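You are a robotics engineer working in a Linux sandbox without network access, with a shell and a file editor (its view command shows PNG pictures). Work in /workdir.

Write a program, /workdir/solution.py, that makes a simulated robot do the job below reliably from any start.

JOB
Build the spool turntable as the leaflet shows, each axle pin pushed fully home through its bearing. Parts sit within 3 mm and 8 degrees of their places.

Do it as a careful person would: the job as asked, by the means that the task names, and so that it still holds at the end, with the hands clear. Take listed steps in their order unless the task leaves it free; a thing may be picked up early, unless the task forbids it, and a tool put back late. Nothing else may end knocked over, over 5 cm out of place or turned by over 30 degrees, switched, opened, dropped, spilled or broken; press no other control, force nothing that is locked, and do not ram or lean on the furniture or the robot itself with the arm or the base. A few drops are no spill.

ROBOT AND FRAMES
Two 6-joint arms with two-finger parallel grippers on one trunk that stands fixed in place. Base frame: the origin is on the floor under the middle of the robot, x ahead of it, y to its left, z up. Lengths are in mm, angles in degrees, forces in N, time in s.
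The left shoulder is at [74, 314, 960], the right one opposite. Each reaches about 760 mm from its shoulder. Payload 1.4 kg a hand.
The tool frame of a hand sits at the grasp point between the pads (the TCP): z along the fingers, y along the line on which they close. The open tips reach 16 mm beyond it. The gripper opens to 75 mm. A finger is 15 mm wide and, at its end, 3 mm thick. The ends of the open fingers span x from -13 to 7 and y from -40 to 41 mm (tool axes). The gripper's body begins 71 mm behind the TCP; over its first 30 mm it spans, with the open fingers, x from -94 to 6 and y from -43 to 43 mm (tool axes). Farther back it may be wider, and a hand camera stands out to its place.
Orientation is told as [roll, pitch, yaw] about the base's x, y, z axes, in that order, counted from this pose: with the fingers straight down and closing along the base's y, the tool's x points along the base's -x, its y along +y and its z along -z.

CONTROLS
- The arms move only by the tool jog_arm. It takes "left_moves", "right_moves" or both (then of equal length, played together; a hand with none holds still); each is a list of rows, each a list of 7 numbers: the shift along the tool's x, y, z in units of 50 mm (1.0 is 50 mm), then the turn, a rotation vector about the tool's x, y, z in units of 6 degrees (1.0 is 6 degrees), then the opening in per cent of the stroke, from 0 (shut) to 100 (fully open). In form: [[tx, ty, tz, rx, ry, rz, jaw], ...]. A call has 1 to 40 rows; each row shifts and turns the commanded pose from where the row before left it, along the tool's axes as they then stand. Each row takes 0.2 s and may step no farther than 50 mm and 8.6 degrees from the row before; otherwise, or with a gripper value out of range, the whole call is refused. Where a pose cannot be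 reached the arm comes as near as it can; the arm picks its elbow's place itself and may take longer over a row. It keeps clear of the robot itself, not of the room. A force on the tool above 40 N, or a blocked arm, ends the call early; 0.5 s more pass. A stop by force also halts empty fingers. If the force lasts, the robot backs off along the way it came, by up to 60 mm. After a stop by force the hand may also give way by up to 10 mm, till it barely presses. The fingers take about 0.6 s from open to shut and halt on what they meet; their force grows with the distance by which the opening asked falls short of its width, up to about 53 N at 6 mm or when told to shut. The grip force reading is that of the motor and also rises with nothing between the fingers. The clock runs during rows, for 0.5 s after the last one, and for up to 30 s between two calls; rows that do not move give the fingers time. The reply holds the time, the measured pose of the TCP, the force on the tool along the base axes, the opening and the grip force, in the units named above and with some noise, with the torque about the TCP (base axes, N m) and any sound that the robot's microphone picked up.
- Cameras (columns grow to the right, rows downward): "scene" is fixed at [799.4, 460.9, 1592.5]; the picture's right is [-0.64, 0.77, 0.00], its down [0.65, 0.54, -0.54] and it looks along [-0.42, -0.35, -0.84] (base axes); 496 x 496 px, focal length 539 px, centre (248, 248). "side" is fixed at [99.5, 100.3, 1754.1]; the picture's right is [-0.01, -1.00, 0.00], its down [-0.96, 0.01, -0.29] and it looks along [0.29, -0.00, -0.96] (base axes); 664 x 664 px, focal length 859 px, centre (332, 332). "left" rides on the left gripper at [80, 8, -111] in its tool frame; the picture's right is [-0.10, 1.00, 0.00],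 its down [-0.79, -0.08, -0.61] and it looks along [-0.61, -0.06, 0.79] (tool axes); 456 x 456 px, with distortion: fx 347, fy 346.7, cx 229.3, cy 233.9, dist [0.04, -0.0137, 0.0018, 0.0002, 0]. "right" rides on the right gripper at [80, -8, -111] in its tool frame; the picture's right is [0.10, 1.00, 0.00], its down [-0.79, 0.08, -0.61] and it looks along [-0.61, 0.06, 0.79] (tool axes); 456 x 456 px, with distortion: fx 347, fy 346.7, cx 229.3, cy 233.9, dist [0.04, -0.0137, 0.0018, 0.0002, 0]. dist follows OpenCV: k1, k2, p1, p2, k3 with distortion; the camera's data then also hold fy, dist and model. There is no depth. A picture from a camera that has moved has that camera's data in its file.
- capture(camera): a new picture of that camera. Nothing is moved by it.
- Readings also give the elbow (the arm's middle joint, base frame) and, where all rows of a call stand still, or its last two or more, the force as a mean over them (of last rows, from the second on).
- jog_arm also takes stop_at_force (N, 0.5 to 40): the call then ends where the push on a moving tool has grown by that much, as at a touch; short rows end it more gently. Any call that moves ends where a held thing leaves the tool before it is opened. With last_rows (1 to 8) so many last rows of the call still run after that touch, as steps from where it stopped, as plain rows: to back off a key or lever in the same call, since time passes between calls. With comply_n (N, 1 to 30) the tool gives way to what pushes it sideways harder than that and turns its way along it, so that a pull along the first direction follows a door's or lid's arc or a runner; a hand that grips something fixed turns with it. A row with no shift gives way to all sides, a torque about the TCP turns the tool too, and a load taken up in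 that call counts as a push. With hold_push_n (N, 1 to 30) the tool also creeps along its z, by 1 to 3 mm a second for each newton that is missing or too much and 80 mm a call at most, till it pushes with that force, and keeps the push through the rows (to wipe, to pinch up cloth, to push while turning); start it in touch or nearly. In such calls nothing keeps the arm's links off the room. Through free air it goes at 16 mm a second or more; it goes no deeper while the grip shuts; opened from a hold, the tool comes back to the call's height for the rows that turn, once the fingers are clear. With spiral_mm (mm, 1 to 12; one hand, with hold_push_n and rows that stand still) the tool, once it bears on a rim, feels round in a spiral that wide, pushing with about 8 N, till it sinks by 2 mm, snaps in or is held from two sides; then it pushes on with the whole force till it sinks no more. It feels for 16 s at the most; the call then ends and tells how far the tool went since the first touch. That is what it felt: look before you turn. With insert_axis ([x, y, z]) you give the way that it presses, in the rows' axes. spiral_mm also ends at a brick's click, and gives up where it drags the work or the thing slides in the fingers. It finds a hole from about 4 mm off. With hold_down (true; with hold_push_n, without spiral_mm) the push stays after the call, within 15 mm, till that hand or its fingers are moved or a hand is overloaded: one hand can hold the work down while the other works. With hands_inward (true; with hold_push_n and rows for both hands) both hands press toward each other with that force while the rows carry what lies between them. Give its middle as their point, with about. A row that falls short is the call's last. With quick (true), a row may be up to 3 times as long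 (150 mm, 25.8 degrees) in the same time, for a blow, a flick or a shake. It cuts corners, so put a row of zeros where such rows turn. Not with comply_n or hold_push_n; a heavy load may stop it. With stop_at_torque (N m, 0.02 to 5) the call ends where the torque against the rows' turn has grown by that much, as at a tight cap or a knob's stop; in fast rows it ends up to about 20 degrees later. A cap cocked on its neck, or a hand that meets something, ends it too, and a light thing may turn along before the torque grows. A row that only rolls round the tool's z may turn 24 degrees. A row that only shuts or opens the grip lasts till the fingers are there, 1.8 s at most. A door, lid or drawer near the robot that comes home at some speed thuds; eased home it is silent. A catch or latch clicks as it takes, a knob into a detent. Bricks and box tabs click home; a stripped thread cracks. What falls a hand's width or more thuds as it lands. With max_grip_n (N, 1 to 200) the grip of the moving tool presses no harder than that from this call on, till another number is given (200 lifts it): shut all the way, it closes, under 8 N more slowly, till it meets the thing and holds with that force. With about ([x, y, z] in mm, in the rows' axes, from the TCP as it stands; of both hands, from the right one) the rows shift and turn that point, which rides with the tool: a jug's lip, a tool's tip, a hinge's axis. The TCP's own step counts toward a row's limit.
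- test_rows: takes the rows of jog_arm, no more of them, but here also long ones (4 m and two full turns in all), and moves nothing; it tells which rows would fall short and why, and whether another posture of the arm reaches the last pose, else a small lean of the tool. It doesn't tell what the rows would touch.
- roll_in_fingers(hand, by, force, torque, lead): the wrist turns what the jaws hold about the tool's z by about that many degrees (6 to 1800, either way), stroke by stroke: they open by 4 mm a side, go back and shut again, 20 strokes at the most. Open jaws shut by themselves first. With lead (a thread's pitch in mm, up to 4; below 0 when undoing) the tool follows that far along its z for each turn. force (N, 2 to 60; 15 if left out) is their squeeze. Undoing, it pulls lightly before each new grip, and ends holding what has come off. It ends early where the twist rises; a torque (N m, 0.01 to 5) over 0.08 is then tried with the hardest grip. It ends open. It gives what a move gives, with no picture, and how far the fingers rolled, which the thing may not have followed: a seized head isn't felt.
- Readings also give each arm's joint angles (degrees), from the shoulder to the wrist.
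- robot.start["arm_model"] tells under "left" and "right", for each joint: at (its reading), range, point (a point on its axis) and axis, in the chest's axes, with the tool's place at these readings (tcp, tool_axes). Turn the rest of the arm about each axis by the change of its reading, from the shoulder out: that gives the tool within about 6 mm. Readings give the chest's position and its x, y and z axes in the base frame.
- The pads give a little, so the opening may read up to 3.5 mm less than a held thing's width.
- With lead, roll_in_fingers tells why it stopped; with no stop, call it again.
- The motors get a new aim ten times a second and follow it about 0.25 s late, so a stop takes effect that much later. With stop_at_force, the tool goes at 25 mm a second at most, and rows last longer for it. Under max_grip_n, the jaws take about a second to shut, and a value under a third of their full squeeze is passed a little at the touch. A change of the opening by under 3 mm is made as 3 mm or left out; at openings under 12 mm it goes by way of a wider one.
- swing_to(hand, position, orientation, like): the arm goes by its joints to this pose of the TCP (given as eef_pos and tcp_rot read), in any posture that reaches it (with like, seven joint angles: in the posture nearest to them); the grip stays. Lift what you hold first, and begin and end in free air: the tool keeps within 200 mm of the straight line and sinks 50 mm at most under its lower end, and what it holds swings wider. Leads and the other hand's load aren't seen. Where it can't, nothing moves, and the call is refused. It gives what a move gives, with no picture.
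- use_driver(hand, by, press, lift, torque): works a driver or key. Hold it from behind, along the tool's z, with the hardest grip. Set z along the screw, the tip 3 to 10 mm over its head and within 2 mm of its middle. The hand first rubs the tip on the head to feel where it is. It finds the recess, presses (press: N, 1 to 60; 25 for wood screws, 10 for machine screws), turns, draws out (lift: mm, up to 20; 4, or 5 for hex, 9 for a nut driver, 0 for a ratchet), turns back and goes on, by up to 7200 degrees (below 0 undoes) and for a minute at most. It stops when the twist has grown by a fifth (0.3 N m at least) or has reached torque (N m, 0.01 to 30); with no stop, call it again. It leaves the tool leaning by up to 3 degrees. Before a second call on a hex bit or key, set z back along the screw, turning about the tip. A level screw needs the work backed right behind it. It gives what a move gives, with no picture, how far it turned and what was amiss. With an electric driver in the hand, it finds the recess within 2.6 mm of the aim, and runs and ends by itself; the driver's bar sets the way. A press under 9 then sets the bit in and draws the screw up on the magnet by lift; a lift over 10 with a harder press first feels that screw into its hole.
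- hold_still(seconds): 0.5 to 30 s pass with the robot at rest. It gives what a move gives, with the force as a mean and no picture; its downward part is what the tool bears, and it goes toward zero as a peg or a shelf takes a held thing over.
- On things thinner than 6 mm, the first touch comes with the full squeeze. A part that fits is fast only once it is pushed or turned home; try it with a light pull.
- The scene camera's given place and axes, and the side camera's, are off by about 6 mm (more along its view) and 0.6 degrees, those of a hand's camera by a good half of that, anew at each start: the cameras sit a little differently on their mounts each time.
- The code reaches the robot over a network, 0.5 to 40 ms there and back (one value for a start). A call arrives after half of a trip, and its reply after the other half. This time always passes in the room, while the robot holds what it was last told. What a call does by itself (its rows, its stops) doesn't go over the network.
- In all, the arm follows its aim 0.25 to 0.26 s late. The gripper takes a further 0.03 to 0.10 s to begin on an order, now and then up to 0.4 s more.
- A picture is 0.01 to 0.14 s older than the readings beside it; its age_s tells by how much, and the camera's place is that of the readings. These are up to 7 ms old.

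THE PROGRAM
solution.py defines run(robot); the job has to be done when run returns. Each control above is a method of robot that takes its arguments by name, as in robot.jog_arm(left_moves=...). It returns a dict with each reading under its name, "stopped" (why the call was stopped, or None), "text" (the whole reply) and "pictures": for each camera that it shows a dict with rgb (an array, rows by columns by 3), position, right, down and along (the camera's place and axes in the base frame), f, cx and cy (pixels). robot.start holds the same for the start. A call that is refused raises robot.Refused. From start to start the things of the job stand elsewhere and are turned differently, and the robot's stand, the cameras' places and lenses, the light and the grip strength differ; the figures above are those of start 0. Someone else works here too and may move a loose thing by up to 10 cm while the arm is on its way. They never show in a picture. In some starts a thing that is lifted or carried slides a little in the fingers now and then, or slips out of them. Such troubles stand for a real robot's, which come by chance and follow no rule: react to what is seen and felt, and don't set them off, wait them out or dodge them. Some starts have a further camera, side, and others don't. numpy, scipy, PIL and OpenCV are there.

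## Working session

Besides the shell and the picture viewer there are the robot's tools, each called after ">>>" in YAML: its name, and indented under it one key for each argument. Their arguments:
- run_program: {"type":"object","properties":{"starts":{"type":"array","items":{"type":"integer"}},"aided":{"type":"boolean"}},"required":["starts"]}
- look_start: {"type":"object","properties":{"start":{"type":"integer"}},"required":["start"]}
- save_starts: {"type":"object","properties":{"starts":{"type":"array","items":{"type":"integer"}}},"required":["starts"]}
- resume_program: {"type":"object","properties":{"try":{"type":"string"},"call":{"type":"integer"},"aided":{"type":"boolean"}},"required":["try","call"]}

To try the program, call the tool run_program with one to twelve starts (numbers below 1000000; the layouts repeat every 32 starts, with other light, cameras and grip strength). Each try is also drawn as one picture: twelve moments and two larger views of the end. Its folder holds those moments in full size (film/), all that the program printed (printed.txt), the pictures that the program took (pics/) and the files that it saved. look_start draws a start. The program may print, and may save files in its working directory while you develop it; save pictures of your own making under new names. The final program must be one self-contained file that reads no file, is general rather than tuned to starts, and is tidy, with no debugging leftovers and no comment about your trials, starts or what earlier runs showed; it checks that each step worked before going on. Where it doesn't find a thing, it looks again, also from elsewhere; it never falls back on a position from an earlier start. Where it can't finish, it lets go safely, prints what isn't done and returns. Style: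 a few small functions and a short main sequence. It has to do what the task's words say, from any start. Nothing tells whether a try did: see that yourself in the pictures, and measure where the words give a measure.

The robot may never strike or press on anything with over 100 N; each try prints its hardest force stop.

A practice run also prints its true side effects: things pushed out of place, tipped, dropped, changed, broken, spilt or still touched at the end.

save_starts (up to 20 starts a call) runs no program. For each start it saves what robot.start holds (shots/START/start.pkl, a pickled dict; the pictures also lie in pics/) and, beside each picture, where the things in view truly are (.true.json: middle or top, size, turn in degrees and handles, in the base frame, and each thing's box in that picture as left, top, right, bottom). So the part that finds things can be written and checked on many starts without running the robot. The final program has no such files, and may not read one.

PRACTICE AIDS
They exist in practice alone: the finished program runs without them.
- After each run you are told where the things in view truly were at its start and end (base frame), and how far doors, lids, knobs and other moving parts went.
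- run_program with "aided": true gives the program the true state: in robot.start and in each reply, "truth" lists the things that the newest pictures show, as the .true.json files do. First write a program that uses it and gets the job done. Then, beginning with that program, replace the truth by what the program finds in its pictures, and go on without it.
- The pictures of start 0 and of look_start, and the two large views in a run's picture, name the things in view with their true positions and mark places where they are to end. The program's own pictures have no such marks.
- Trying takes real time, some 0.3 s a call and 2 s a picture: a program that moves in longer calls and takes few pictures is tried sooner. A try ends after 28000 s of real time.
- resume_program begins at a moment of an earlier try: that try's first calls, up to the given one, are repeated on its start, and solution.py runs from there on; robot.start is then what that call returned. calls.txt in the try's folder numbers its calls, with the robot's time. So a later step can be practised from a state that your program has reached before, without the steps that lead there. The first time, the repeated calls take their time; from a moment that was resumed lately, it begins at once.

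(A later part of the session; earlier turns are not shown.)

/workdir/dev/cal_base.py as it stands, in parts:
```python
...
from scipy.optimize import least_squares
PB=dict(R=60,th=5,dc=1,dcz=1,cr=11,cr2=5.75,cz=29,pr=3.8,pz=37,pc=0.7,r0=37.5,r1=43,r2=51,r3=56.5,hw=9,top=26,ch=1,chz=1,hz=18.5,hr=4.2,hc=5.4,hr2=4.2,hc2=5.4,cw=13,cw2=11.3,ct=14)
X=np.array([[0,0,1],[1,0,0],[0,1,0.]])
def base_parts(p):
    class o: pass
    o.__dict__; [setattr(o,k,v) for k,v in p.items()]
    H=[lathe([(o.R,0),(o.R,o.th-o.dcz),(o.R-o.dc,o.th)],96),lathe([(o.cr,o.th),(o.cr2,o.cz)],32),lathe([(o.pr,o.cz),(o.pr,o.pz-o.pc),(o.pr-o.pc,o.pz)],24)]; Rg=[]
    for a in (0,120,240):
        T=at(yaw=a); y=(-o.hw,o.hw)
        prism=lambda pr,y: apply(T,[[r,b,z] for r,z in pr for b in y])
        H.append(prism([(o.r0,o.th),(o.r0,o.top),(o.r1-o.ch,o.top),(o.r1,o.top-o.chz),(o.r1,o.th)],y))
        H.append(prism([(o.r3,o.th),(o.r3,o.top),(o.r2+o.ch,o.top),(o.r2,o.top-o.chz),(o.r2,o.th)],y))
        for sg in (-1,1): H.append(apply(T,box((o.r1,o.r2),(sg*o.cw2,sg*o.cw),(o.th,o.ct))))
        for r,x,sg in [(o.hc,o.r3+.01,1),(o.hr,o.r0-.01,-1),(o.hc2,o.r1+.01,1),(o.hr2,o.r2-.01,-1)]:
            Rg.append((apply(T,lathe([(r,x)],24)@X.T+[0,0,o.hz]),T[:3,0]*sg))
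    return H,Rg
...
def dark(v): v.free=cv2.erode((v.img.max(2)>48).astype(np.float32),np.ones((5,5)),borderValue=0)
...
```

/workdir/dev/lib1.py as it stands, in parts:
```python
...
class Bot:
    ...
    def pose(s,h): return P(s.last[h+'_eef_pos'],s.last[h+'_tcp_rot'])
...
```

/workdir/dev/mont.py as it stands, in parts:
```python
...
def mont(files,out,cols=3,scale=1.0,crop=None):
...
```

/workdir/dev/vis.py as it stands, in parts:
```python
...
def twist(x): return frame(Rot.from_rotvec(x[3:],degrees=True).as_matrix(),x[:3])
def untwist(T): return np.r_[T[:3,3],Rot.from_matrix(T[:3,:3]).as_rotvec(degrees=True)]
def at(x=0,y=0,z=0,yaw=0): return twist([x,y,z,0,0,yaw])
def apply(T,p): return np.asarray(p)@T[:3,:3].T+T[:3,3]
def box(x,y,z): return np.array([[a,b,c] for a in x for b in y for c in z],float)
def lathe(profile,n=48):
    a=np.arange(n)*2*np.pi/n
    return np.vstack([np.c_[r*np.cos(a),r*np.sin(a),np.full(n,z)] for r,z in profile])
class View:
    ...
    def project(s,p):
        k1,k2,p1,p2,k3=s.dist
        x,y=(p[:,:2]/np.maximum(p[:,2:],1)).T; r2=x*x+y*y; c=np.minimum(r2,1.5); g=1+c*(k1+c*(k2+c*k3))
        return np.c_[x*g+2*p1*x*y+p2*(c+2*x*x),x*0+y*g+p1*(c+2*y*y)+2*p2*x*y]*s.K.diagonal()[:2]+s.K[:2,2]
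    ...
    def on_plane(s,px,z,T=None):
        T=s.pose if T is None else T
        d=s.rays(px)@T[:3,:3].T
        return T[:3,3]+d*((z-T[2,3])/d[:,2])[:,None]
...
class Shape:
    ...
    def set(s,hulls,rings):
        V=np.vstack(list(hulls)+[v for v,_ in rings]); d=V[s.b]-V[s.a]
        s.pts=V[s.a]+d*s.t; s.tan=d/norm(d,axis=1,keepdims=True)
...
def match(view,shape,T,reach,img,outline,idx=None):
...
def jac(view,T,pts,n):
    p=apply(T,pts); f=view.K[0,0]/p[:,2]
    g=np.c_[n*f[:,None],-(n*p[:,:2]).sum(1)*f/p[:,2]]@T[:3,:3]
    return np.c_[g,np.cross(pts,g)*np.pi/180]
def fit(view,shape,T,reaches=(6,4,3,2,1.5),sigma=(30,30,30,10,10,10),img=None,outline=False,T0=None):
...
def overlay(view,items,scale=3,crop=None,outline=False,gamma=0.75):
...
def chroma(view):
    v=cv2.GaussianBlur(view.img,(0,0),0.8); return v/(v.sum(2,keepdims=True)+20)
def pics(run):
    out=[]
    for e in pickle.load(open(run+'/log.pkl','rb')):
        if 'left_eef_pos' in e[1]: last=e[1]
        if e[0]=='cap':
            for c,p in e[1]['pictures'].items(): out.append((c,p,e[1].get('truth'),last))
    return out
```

View /workdir/pics/m1.png

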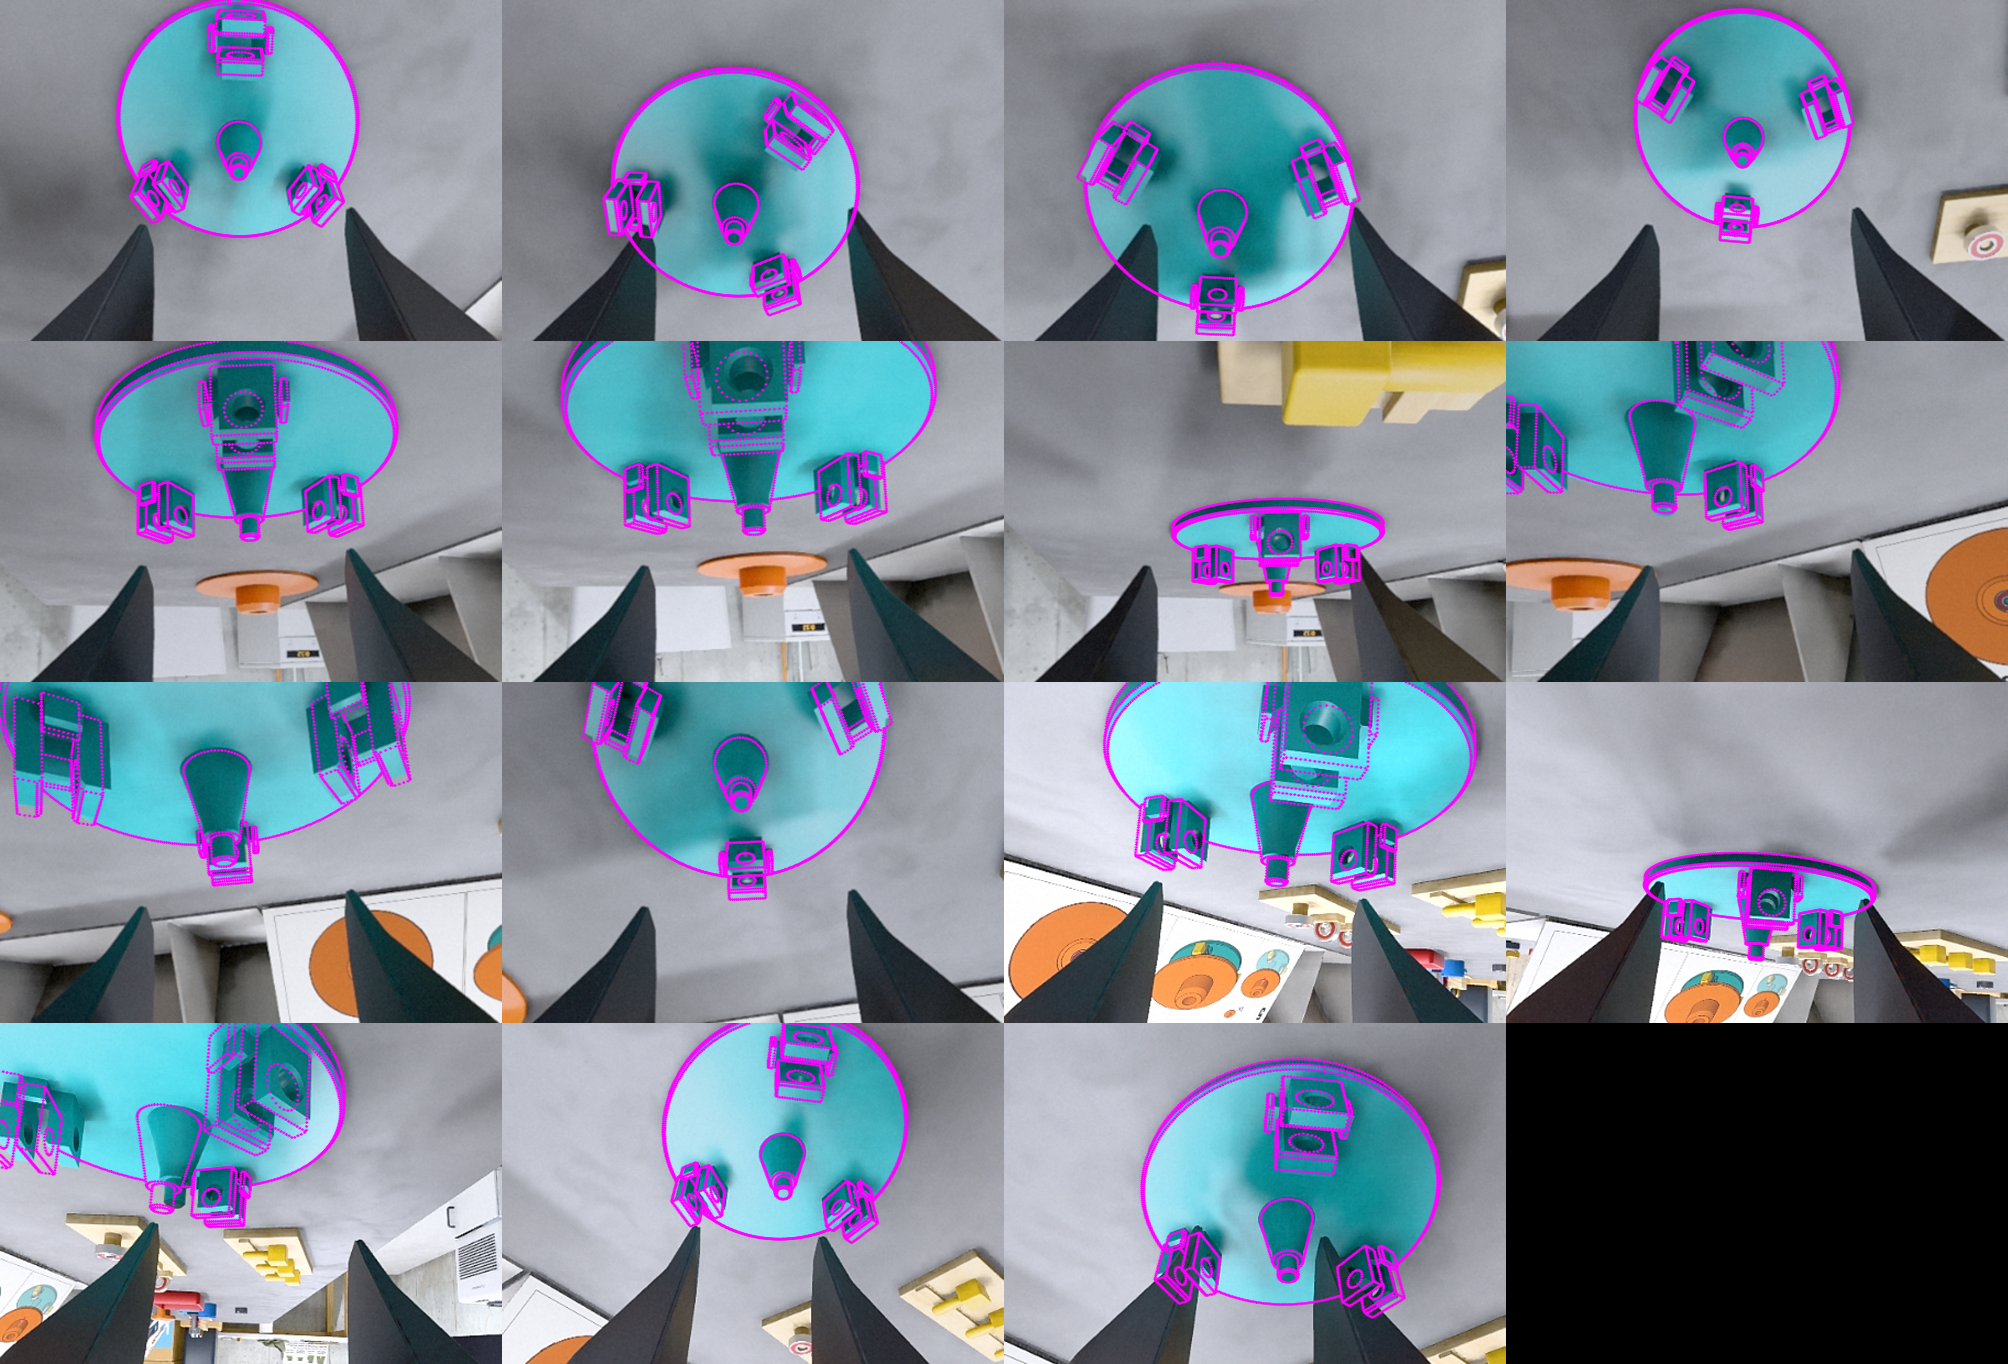

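```bash
cd /workdir; cat > dev/bundle.py <<'E'
from vis import *
def bundle(parts,P,D,free,reaches=(5,4,3,3,2,2,2,1.5),psig=1.0,sigma=(30,30,30,10,10,10),img=None,outline=False,gap=1.0):
    P=dict(P)
    for reach in reaches:
        S=Shape(*parts(P),gap=gap); base=S.pts.copy(); dP=[]
        for k in free:
            Q=dict(P); Q[k]+=0.01; S.set(*parts(Q)); dP.append((S.pts-base)/0.01)
        S.set(*parts(P)); dP=np.array(dP); m=len(free)
        M=[match(v,S,T,reach,v.img if img is None else img(v),outline) for v,T in D]; x=np.zeros(m)
        for it in range(4):
            pts=base+np.tensordot(x,dP,1); H=np.eye(m+6*len(D))*1e-6; g=np.zeros(len(H)); H[:m,:m]+=np.eye(m)/psig**2; g[:m]-=x/psig**2; rs=[]
            for j,((v,T),(i,q,n,w)) in enumerate(zip(D,M)):
                r=((q-v.project(apply(T,pts[i])))*n).sum(1); u=w/(1+(r/(0.3*reach))**2)*0.3; J=jac(v,T,pts[i],n)
                JJ=np.c_[np.einsum('kij,ij->ik',dP[:,i],J[:,:3]),J]; ix=np.r_[:m,m+6*j:m+6*j+6]
                H[np.ix_(ix,ix)]+=JJ.T@(JJ*u[:,None]); g[ix]+=JJ.T@(u*r); rs.append(np.mean(w*(abs(r)<.8)))
                H[ix[m:],ix[m:]]+=1/np.array(sigma,float)**2
            d=np.linalg.solve(H,g); x+=d[:m]
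            for j in range(len(D)): D[j][1]=D[j][1]@twist(d[m+6*j:m+6*j+6])
        for k,d in zip(free,x): P[k]+=d
    print('q',np.round(rs,2)); print({k:round(float(v),2) for k,v in P.items()})
    return P
E
cat > dev/cal_base2.py <<'E'
import sys; sys.path.insert(0,'dev')
from cal_base import *; from bundle import bundle
D=pickle.load(open('dev/base_views.pkl','rb'))
bad=D.pop(12)
P=bundle(base_parts,PB,D,[k for k in PB if k not in('R',)],(6,6,5,4,4,3,3,2,2,2,1.5,1.5))
S=Shape(*base_parts(P))
for v,T in D: print(untwist(v.pose@T))
pickle.dump(D,open('dev/base_views2.pkl','wb'))
mont([overlay(D[5][0],[(S,D[5][1])],5,(160,0,290,180)),overlay(D[8][0],[(S,D[8][1])],5,(0,0,130,180)),overlay(D[10][0],[(S,D[10][1])],5,(220,0,350,180))],'pics/m1.png',3)
E
python3 dev/cal_base2.py
```

```text
q [0.74 0.69 0.71 0.72 0.75 0.73 0.74 0.72 0.7  0.73 0.82 0.72 0.79 0.71]
{'R': 60.0, 'th': 5.16, 'dc': 0.82, 'dcz': 5.73, 'cr': 11.9, 'cr2': 5.78, 'cz': 28.1, 'pr': 3.86, 'pz': 36.14, 'pc': -0.01, 'r0': 35.05, 'r1': 42.12, 'r2': 50.09, 'r3': 56.16, 'hw': 8.03, 'top': 24.19, 'ch': 0.95, 'chz': 1.05, 'hz': 19.45, 'hr': 5.06, 'hc': 4.87, 'hr2': 3.89, 'hc2': 3.87, 'cw': 13.03, 'cw2': 10.5, 'ct': 11.83}
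[430.9   32.78 735.72  -0.45  -1.42 -11.34]
[432.5   32.82 734.64  -0.6   -1.35 -10.98]
[435.21  31.68 735.59  -0.91  -1.62 -10.99]
[434.8   31.78 736.4   -0.82  -1.51 -11.35]
[432.83  33.2  738.87  -0.32  -2.38 -11.15]
[432.36  33.19 739.2   -0.45  -2.36 -11.  ]
[434.14  37.59 739.54   0.19  -2.59 -10.77]
[431.63  32.18 739.21  -0.31  -1.95 -10.76]
[430.85  29.05 740.25  -0.81  -1.61 -10.91]
[434.77  31.69 735.59  -0.87  -1.57 -11.23]
[426.64  56.2  744.38   3.28  -1.97  -9.52]
[426.7   53.79 749.27   3.24  -2.17  -9.62]
[429.87  60.29 735.84   3.48  -1.4   -9.83]
[428.91  57.31 735.77   3.47  -1.46  -9.97]
```

View /workdir/pics/m1.png

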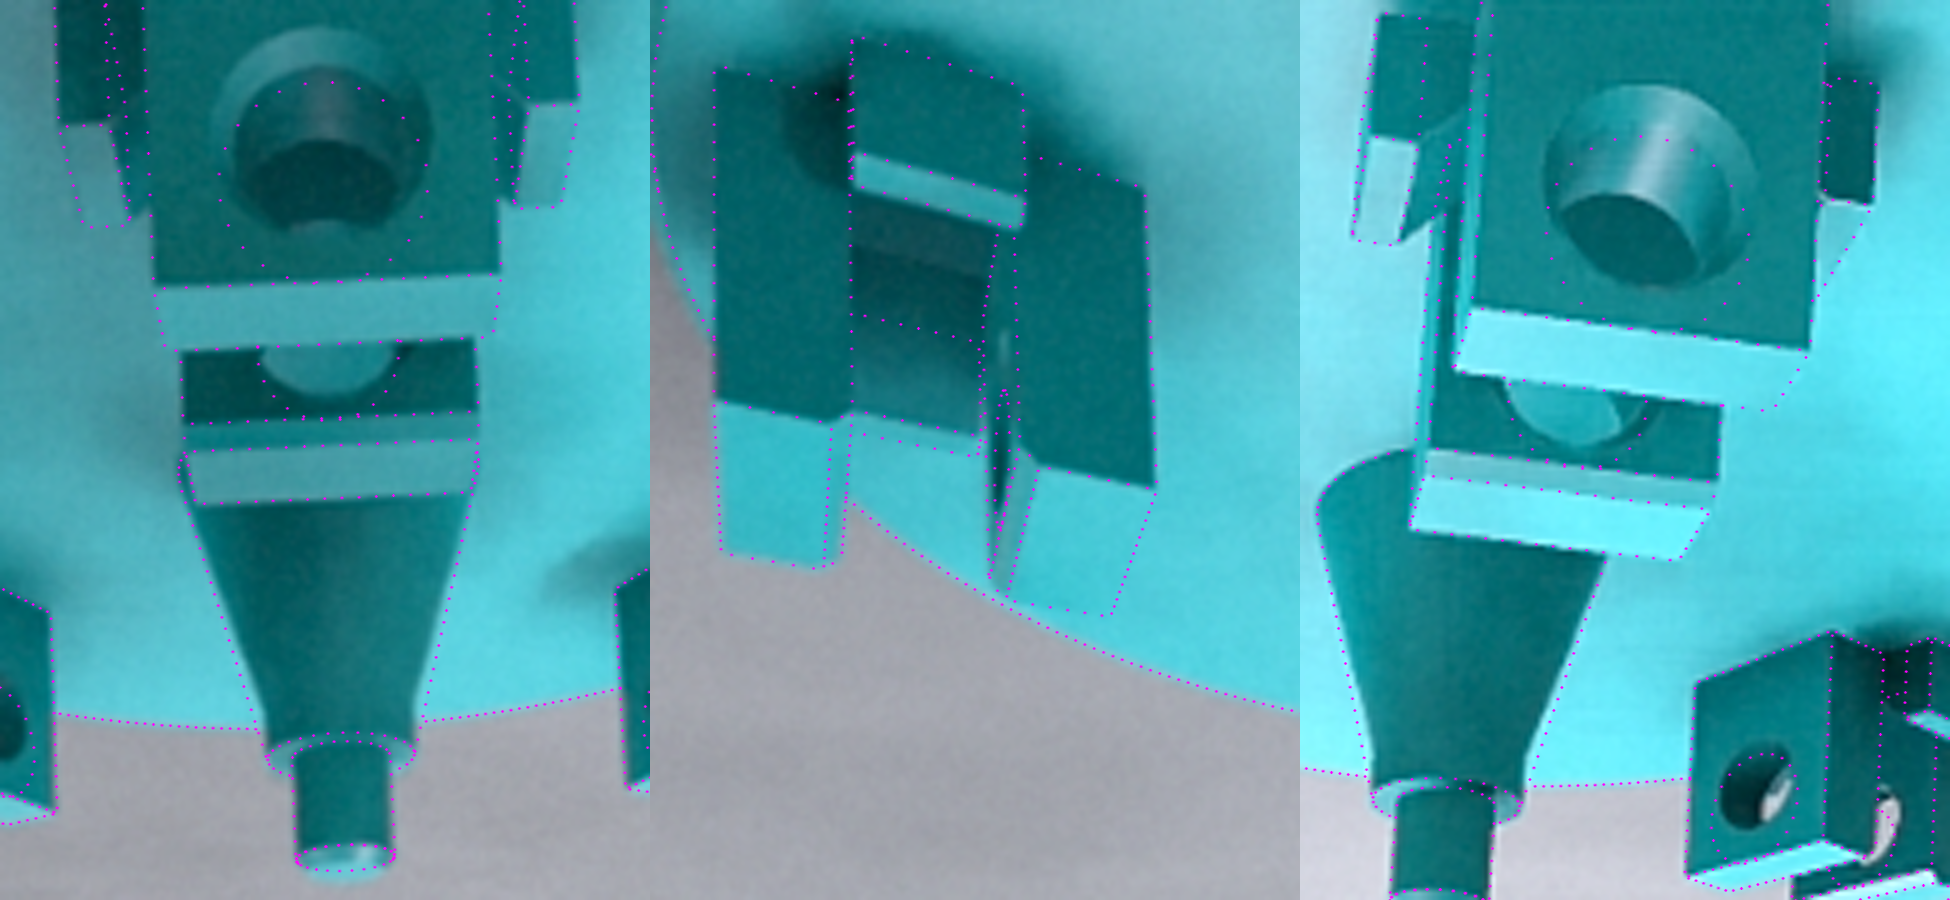

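```bash
cd /workdir; python3 - <<'E'
s=open('dev/cal_base.py').read()
s=s.replace("lathe([(o.cr,o.th),(o.cr2,o.cz)],32),","lathe([(o.cr,o.th),(o.cr2,o.cz0)],32),lathe([(o.cr2,o.cz0),(o.cr2,o.cz)],32),")
s=s.replace("lathe([(o.R,0),(o.R,o.th-o.dcz)","lathe([(o.R,o.z0),(o.R,o.th-o.dcz)")
s=s.replace("PB=dict(R=60,th=5,dc=1,dcz=1,cr=11,cr2=5.75,cz=29,pr=3.8,pz=37,pc=0.7,r0=37.5,r1=43,r2=51,r3=56.5,hw=9,top=26,ch=1,chz=1,hz=18.5,hr=4.2,hc=5.4,hr2=4.2,hc2=5.4,cw=13,cw2=11.3,ct=14)",
"PB=dict(R=60,z0=0,th=5,dc=1,dcz=1,cr=12,cr2=5.75,cz0=26,cz=28.3,pr=3.85,pz=36.7,pc=0.7,r0=35,r1=42,r2=50,r3=56,hw=8,top=24,ch=1,chz=1,hz=17,hr=4.0,hc=5.2,hr2=4.2,hc2=4.6,cw=13,cw2=10.5,ct=11.7)")
open('dev/cal_base.py','w').write(s)
s=open('dev/cal_base2.py').read()
s=s.replace("D=pickle.load(open('dev/base_views.pkl','rb'))\nbad=D.pop(12)","D=pickle.load(open('dev/base_views2.pkl','rb'))").replace("pickle.dump(D,open('dev/base_views2.pkl','wb'))","").replace("(6,6,5,4,4,3,3,2,2,2,1.5,1.5)","(2,2,2,1.5,1.5,1.5,1.5)").replace("('R',)","('R','th')")
s=s.replace("overlay(D[8][0],[(S,D[8][1])],5,(0,0,130,180))","overlay(D[4][0],[(S,D[4][1])],5,(80,0,210,180))").replace("for v,T in D: print(untwist(v.pose@T))","")
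open('dev/cal_base2.py','w').write(s)
E
python3 dev/cal_base2.py
```

```text
q [0.73 0.67 0.73 0.72 0.8  0.79 0.75 0.78 0.74 0.72 0.86 0.73 0.81 0.76]
{'R': 60.0, 'z0': -0.11, 'th': 5.0, 'dc': 0.87, 'dcz': 1.25, 'cr': 11.97, 'cr2': 6.04, 'cz0': 23.16, 'cz': 28.0, 'pr': 3.88, 'pz': 36.98, 'pc': 0.98, 'r0': 35.03, 'r1': 42.08, 'r2': 50.07, 'r3': 56.13, 'hw': 8.02, 'top': 23.99, 'ch': 0.94, 'chz': 1.05, 'hz': 16.98, 'hr': 4.08, 'hc': 5.19, 'hr2': 4.26, 'hc2': 5.2, 'cw': 13.01, 'cw2': 10.49, 'ct': 11.65}
```

View /workdir/pics/m1.png

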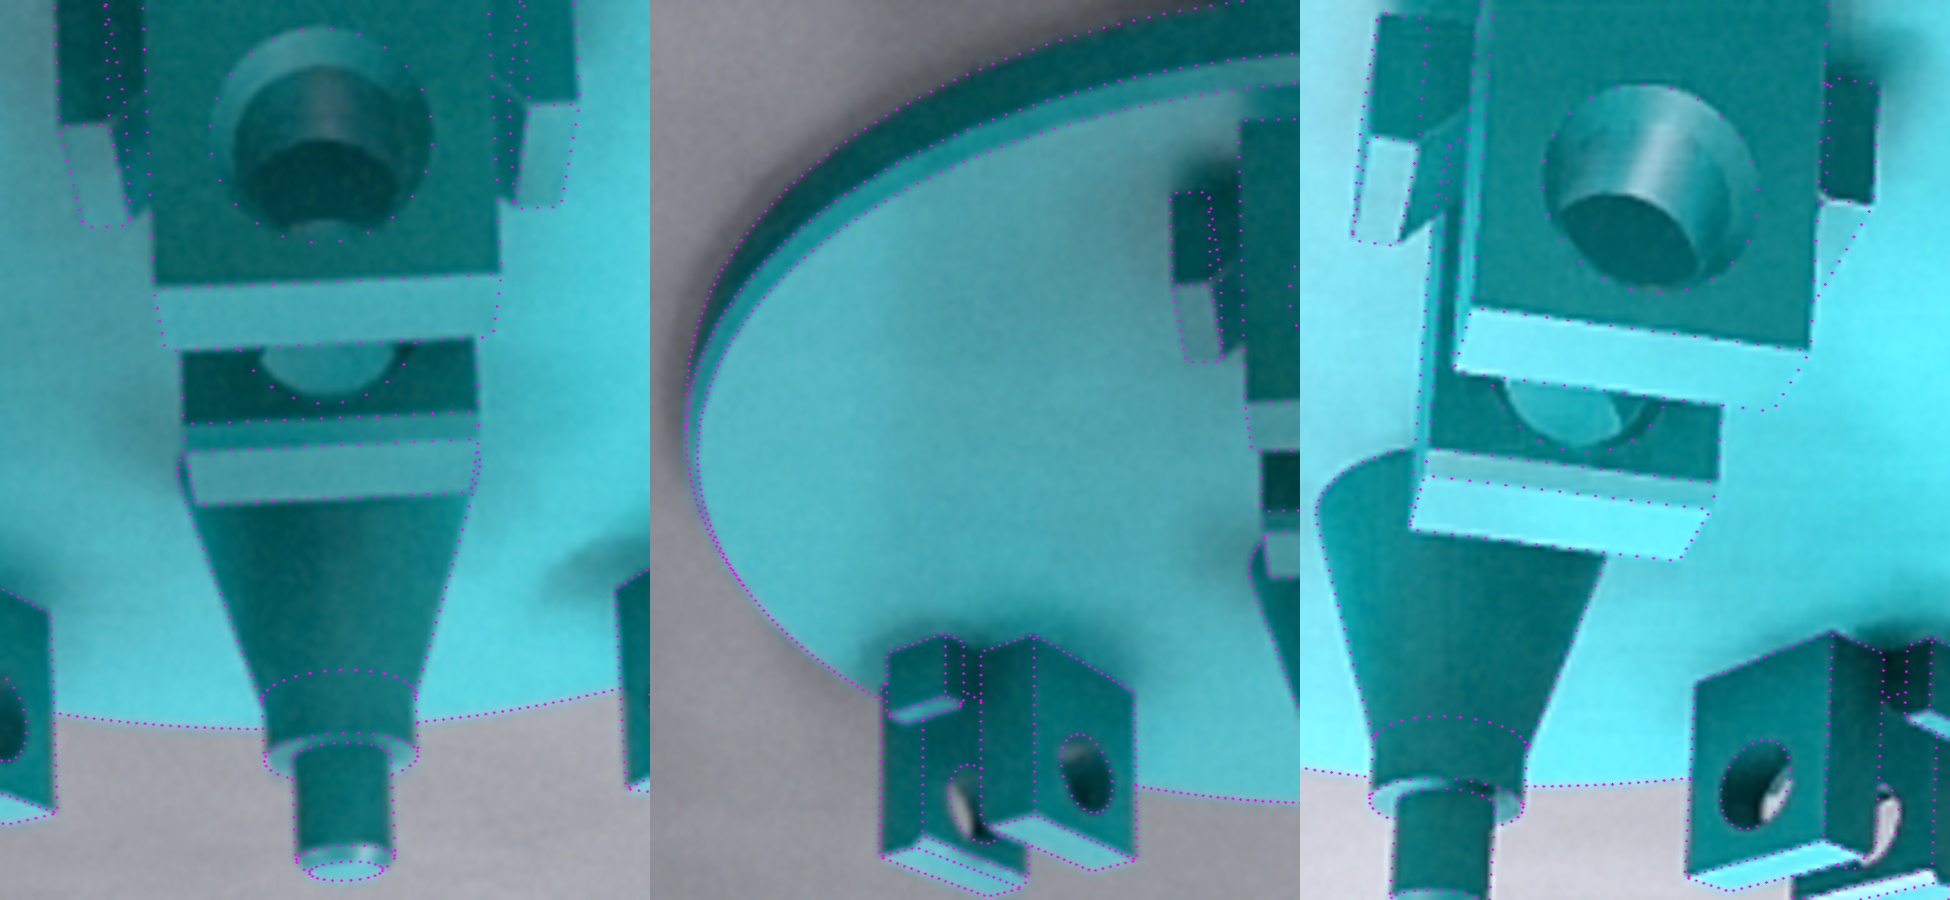

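```bash
cd /workdir
cat > dev/cal_rest.py <<'E'
import sys; sys.path.insert(0,'dev')
from vis import *; from mont import mont; from bundle import bundle
from cal_base import dark
class O:
    def __init__(s,p): s.__dict__.update(p)
XA=np.array([[0,0,1],[1,0,0],[0,1,0.]]); YA=np.array([[0,1,0],[0,0,1],[1,0,0.]])
PS=dict(L=90,W=25,th=8,x0=-68,x1=-22,x2=24,x3=67,bz=20,br=11,bw=3.5,ro=7.5,ri=4,rl=13,rz=14,ez=12,el=8,pr=7,fz=18,so=9.5,si=6,bore=4,y0=0,y3=0)
def stand_parts(p):
    o=O(p); H=[box((-o.L,o.L),(-o.W,o.W),(0,o.th))];Rg=[]
    for x in (o.x0,o.x1,o.x2):
        H.append(lathe([(o.br,-o.bw),(o.br,o.bw)],32)@XA.T+[x,o.y0,o.bz])
        for s in (-1,1):
            H.append(box((x+s*o.ri,x+s*o.ro),(-o.rl,o.rl),(o.th,o.rz)))
            for r in (o.so,o.si,o.bore): Rg.append((lathe([(r,s*(o.bw+.01))],24)@XA.T+[x,o.y0,o.bz],[s,0,0]))
    H.append(lathe([(o.pr,o.th),(o.pr,o.fz)],24)+[o.x3,0,0]); H.append(lathe([(o.br,o.fz),(o.br,o.fz+2*o.bw)],32)+[o.x3,o.y3,0])
    for r in (o.so,o.si,o.bore): Rg.append((lathe([(r,o.fz+2*o.bw+.01)],24)+[o.x3,o.y3,0],[0,0,1]))
    return H,Rg
PP=dict(L=70,W=28,th=8,x0=-46,x1=0,x2=46,y0=-17,hl=14,hw=7,c=0.8,sl=21,sr=3.9,tl=2,tr=2.6,r0=8,r1=16,rz=11,rl=70)
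def pin_hulls(o):
    h=np.vstack([box((-o.hw+o.c*(k!=0),o.hw-o.c*(k!=0)),(o.c*(k!=1),o.hl-o.c*(k!=1)),(-o.hw+o.c*(k!=2),o.hw-o.c*(k!=2))) for k in range(3)])
    return [h,lathe([(o.sr,o.hl),(o.sr,o.hl+o.sl-o.tl),(o.tr,o.hl+o.sl)],24)@YA.T]
def board_parts(p):
    o=O(p); H=[box((-o.L,o.L),(-o.W,o.W),(0,o.th)),box((-o.rl,o.rl),(o.r0,o.r1),(o.th,o.rz))]
    for x in (o.x0,o.x1,o.x2): H+=[v+[x,o.y0,o.th+o.hw] for v in pin_hulls(o)]
    return H,[]
PL=dict(R=70,th=4,c=0.8,hr=21,hz=28,tr=17,tz=33,br=9)
def platter_parts(p):
    o=O(p); return [lathe([(o.R,0),(o.R,o.th-o.c),(o.R-o.c,o.th)],96),lathe([(o.hr,o.th),(o.hr,o.hz),(o.tr,o.tz)],48)],[(lathe([(o.br,o.tz+.01)],32),[0,0,1])]
def warm(v):
    c=chroma(v); return np.clip((c[...,0]-c[...,2]-0.02)*15,0,1).astype(np.float32)*100
if __name__=='__main__':
    A=pics('runs/005_start0');B=pics('runs/007_start0'); ims=[]
    E=at(433,41,730)@twist([0,-9,7,-.6,-1.7,0])@inv(at(433,41,730))
    for parts,P,T0,L,fix in [(stand_parts,PS,at(499,253,730,-87),[A[0],A[3],A[4],A[5],B[8],B[10],B[11],B[13]],('L','ez','el')),(board_parts,PP,at(376,243,730,-74),[A[6],A[7],B[12],B[13]],('L',)),(platter_parts,PL,at(535,-220,730),[A[12],A[13]],('R',))]:
        S=Shape(*parts(P)); D=[]
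        for c,p,tr,last in L:
            v=View(p); dark(v); T=inv(v.pose)@(E if c=='left' else at(-3,18,6))@T0
            T,q,n=fit(v,S,T,(20,15,12,8,5,3),(5,5,5,2,2,2),warm(v),True)
            T,q,n=fit(v,S,T,(5,4,3,2,2)); D.append([v,T])
        P=bundle(parts,P,D,[k for k in P if k not in fix]); S=Shape(*parts(P))
        for v,T in D: print(untwist(inv(T0)@v.pose@T)); ims.append(overlay(v,[(S,T)],1.1,(0,0,456,310)))
        pickle.dump((P,D),open(f'dev/{parts.__name__}.pkl','wb'))
    mont(ims,'pics/m1.png',4)
E
python3 dev/cal_rest.py
```

```text
q [0.75 0.75 0.69 0.8  0.73 0.19 0.82 0.71]
{'L': 90.0, 'W': 24.81, 'th': 7.31, 'x0': -68.15, 'x1': -22.08, 'x2': 23.97, 'x3': 68.11, 'bz': 19.61, 'br': 10.92, 'bw': 3.38, 'ro': 8.17, 'ri': 4.4, 'rl': 12.84, 'rz': 14.43, 'ez': 12.0, 'el': 8.0, 'pr': 5.85, 'fz': 17.66, 'so': 9.31, 'si': 6.13, 'bore': 4.03, 'y0': 0.16, 'y3': 0.34}
[-2.94  8.46  6.81  2.55  1.07 -0.06]
[ 1.38  1.86  3.29  1.8   0.23 -0.48]
[ 4.09  1.31  5.27  2.51  0.35 -1.18]
[ 4.16  1.57  5.81  2.7   0.28 -0.23]
[0.41 2.19 7.69 2.7  0.45 0.1 ]
[10.21  0.78  7.25  4.73 -0.03 -1.02]
[-4.33  0.99  3.76  2.91  0.99 -0.33]
[ 5.32  1.59  7.74  2.15  0.38 -0.55]
q [0.84 0.83 0.76 0.8 ]
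{'L': 70.0, 'W': 27.81, 'th': 0.33, 'x0': -46.0, 'x1': 0.11, 'x2': 46.41, 'y0': -16.67, 'hl': 13.79, 'hw': 6.79, 'c': 0.03, 'sl': 21.15, 'sr': 3.76, 'tl': 0.88, 'tr': 2.62, 'r0': 8.4, 'r1': 16.14, 'rz': 3.12, 'rl': 70.17}
[ 4.21  3.17 10.57  1.62 -0.47 -0.86]
[ 5.23  0.26 11.66  2.79 -0.25 -1.9 ]
[-0.17  0.59 11.76  3.11  0.34 -1.13]
[ 4.16  0.4  11.32  1.85  0.21 -0.97]
q [0.05 0.54]
{'R': 70.0, 'th': 0.11, 'c': -0.01, 'hr': 21.05, 'hz': 28.87, 'tr': 19.09, 'tz': 31.24, 'br': 11.87}
[ -0.1   18.06   5.69   1.64 -11.5  -14.97]
[ 6.62  8.67 10.92  2.17 -3.44 -0.47]
```

View /workdir/pics/m1.png

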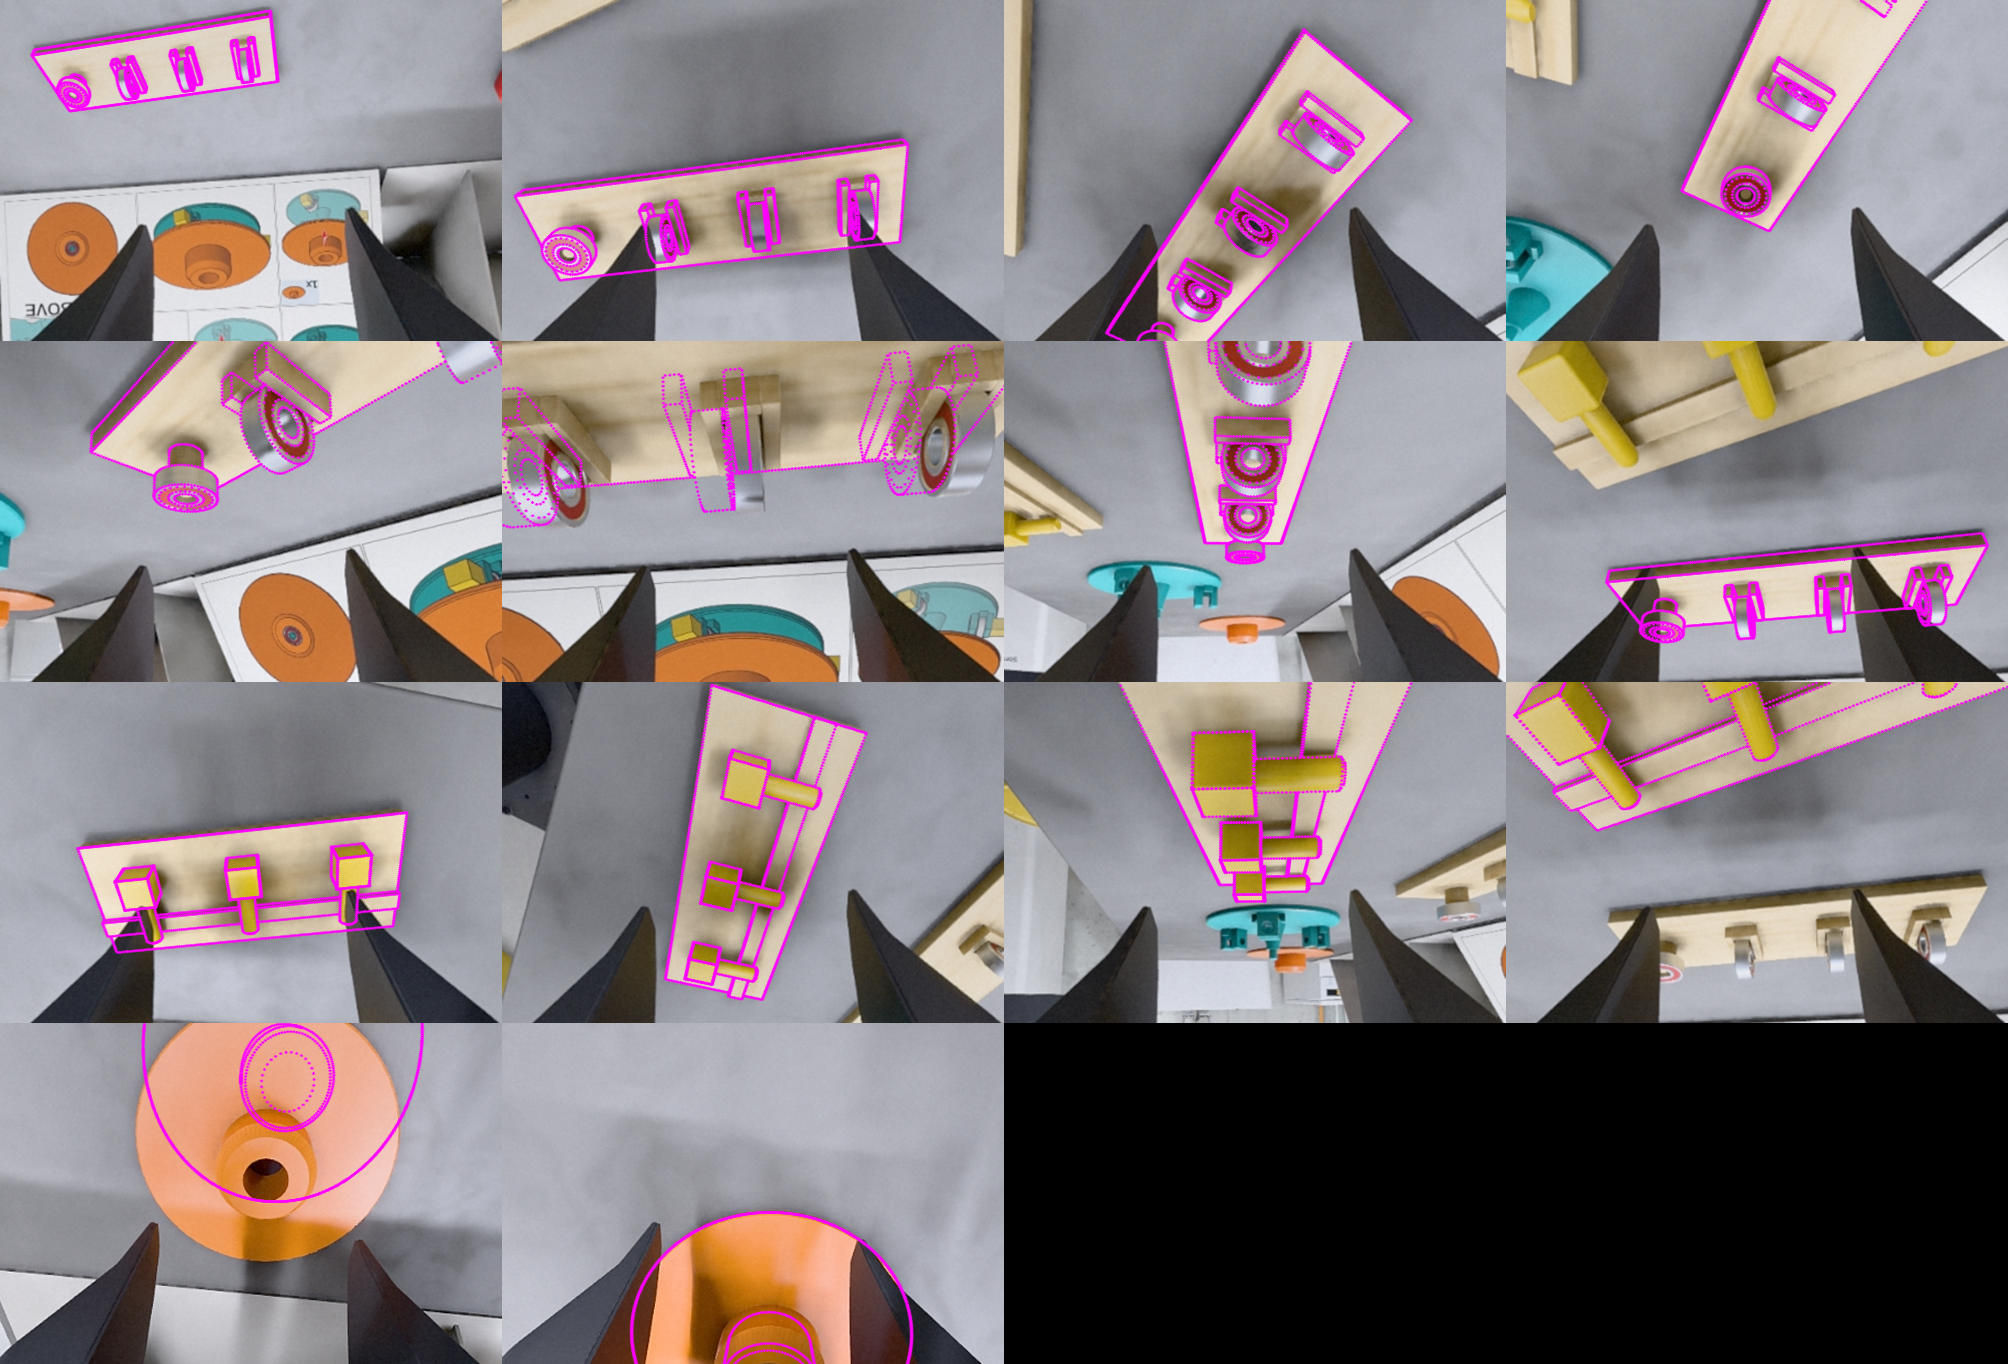

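```bash
cd /workdir; cat > dev/cal_rest2.py <<'E'
import sys; sys.path.insert(0,'dev')
from cal_rest import *
ims=[]
P,D=pickle.load(open('dev/stand_parts.pkl','rb')); D.pop(5); d=8-P['th']
for k in ('th','bz','rz','fz'): P[k]+=d
for e in D: e[1]=e[1]@at(z=-d)
P=bundle(stand_parts,P,D,[k for k in P if k not in ('L','th','ez','el')],(2,2,1.5,1.5)); S=Shape(*stand_parts(P))
ims.append(overlay(D[4][0],[(S,D[4][1])],3,(110,0,330,165)))
P,D=pickle.load(open('dev/board_parts.pkl','rb')); d=8-P['th']
for k in ('th','rz'): P[k]+=d
P.update(c=0.6,tl=2,hw=7,hl=14)
for e in D: e[1]=e[1]@at(z=-d)
P=bundle(board_parts,P,D,[k for k in P if k not in ('L','th','c')],(2,2,1.5,1.5)); S=Shape(*board_parts(P))
ims.append(overlay(D[2][0],[(S,D[2][1])],4,(155,30,320,155)))
A=pics('runs/005_start0');B=pics('runs/007_start0'); D=[]; S=Shape(*platter_parts(PL))
for (c,p,tr,last),px in [(A[12],(243,97)),(A[13],(243,280)),(B[0],(233,222)),(B[1],(237,206))]:
    v=View(p); dark(v); T=inv(v.pose)@at(*v.on_plane([px],739)[0][:2],735)
    if c=='right': T,q,n=fit(v,S,T,(20,15,12,8,5,3),(15,15,15,2,2,2),warm(v),True)
    else: T,q,n=fit(v,S,T,(10,8,5,3),(30,30,15,1,1,1),warm(v),True)
    T,q,n=fit(v,S,T,(5,4,3,2,2),(5,5,5,1,1,1)); D.append([v,T])
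P=bundle(platter_parts,PL,D,[k for k in PL if k not in ('R','c','tz')],sigma=(5,5,5,1,1,1)); S=Shape(*platter_parts(P))
ims+=[overlay(D[0][0],[(S,D[0][1])],2.3,(100,0,380,220)),overlay(D[1][0],[(S,D[1][1])],2.3,(100,160,380,380)),overlay(D[3][0],[(S,D[3][1])],5,(170,160,302,260))]
mont(ims,'pics/m1.png',3)
E
python3 dev/cal_rest2.py
```

```text
q [0.74 0.75 0.68 0.8  0.72 0.82 0.71]
{'L': 90.0, 'W': 24.76, 'th': 8.0, 'x0': -68.16, 'x1': -22.11, 'x2': 23.97, 'x3': 68.12, 'bz': 20.29, 'br': 10.9, 'bw': 3.37, 'ro': 8.17, 'ri': 4.4, 'rl': 12.82, 'rz': 15.11, 'ez': 12.0, 'el': 8.0, 'pr': 5.85, 'fz': 18.34, 'so': 9.29, 'si': 6.12, 'bore': 4.0, 'y0': 0.23, 'y3': 0.4}
q [0.75 0.73 0.71 0.78]
{'L': 70.0, 'W': 27.87, 'th': 8.0, 'x0': -46.17, 'x1': 0.06, 'x2': 46.35, 'y0': -16.98, 'hl': 14.17, 'hw': 6.98, 'c': 0.6, 'sl': 21.05, 'sr': 3.76, 'tl': 1.31, 'tr': 2.48, 'r0': 8.37, 'r1': 16.16, 'rz': 10.76, 'rl': 70.34}
q [0.8  0.51 0.82 0.83]
{'R': 70.0, 'th': 4.22, 'c': 0.8, 'hr': 21.04, 'hz': 32.91, 'tr': 21.0, 'tz': 33.0, 'br': 11.2}
```

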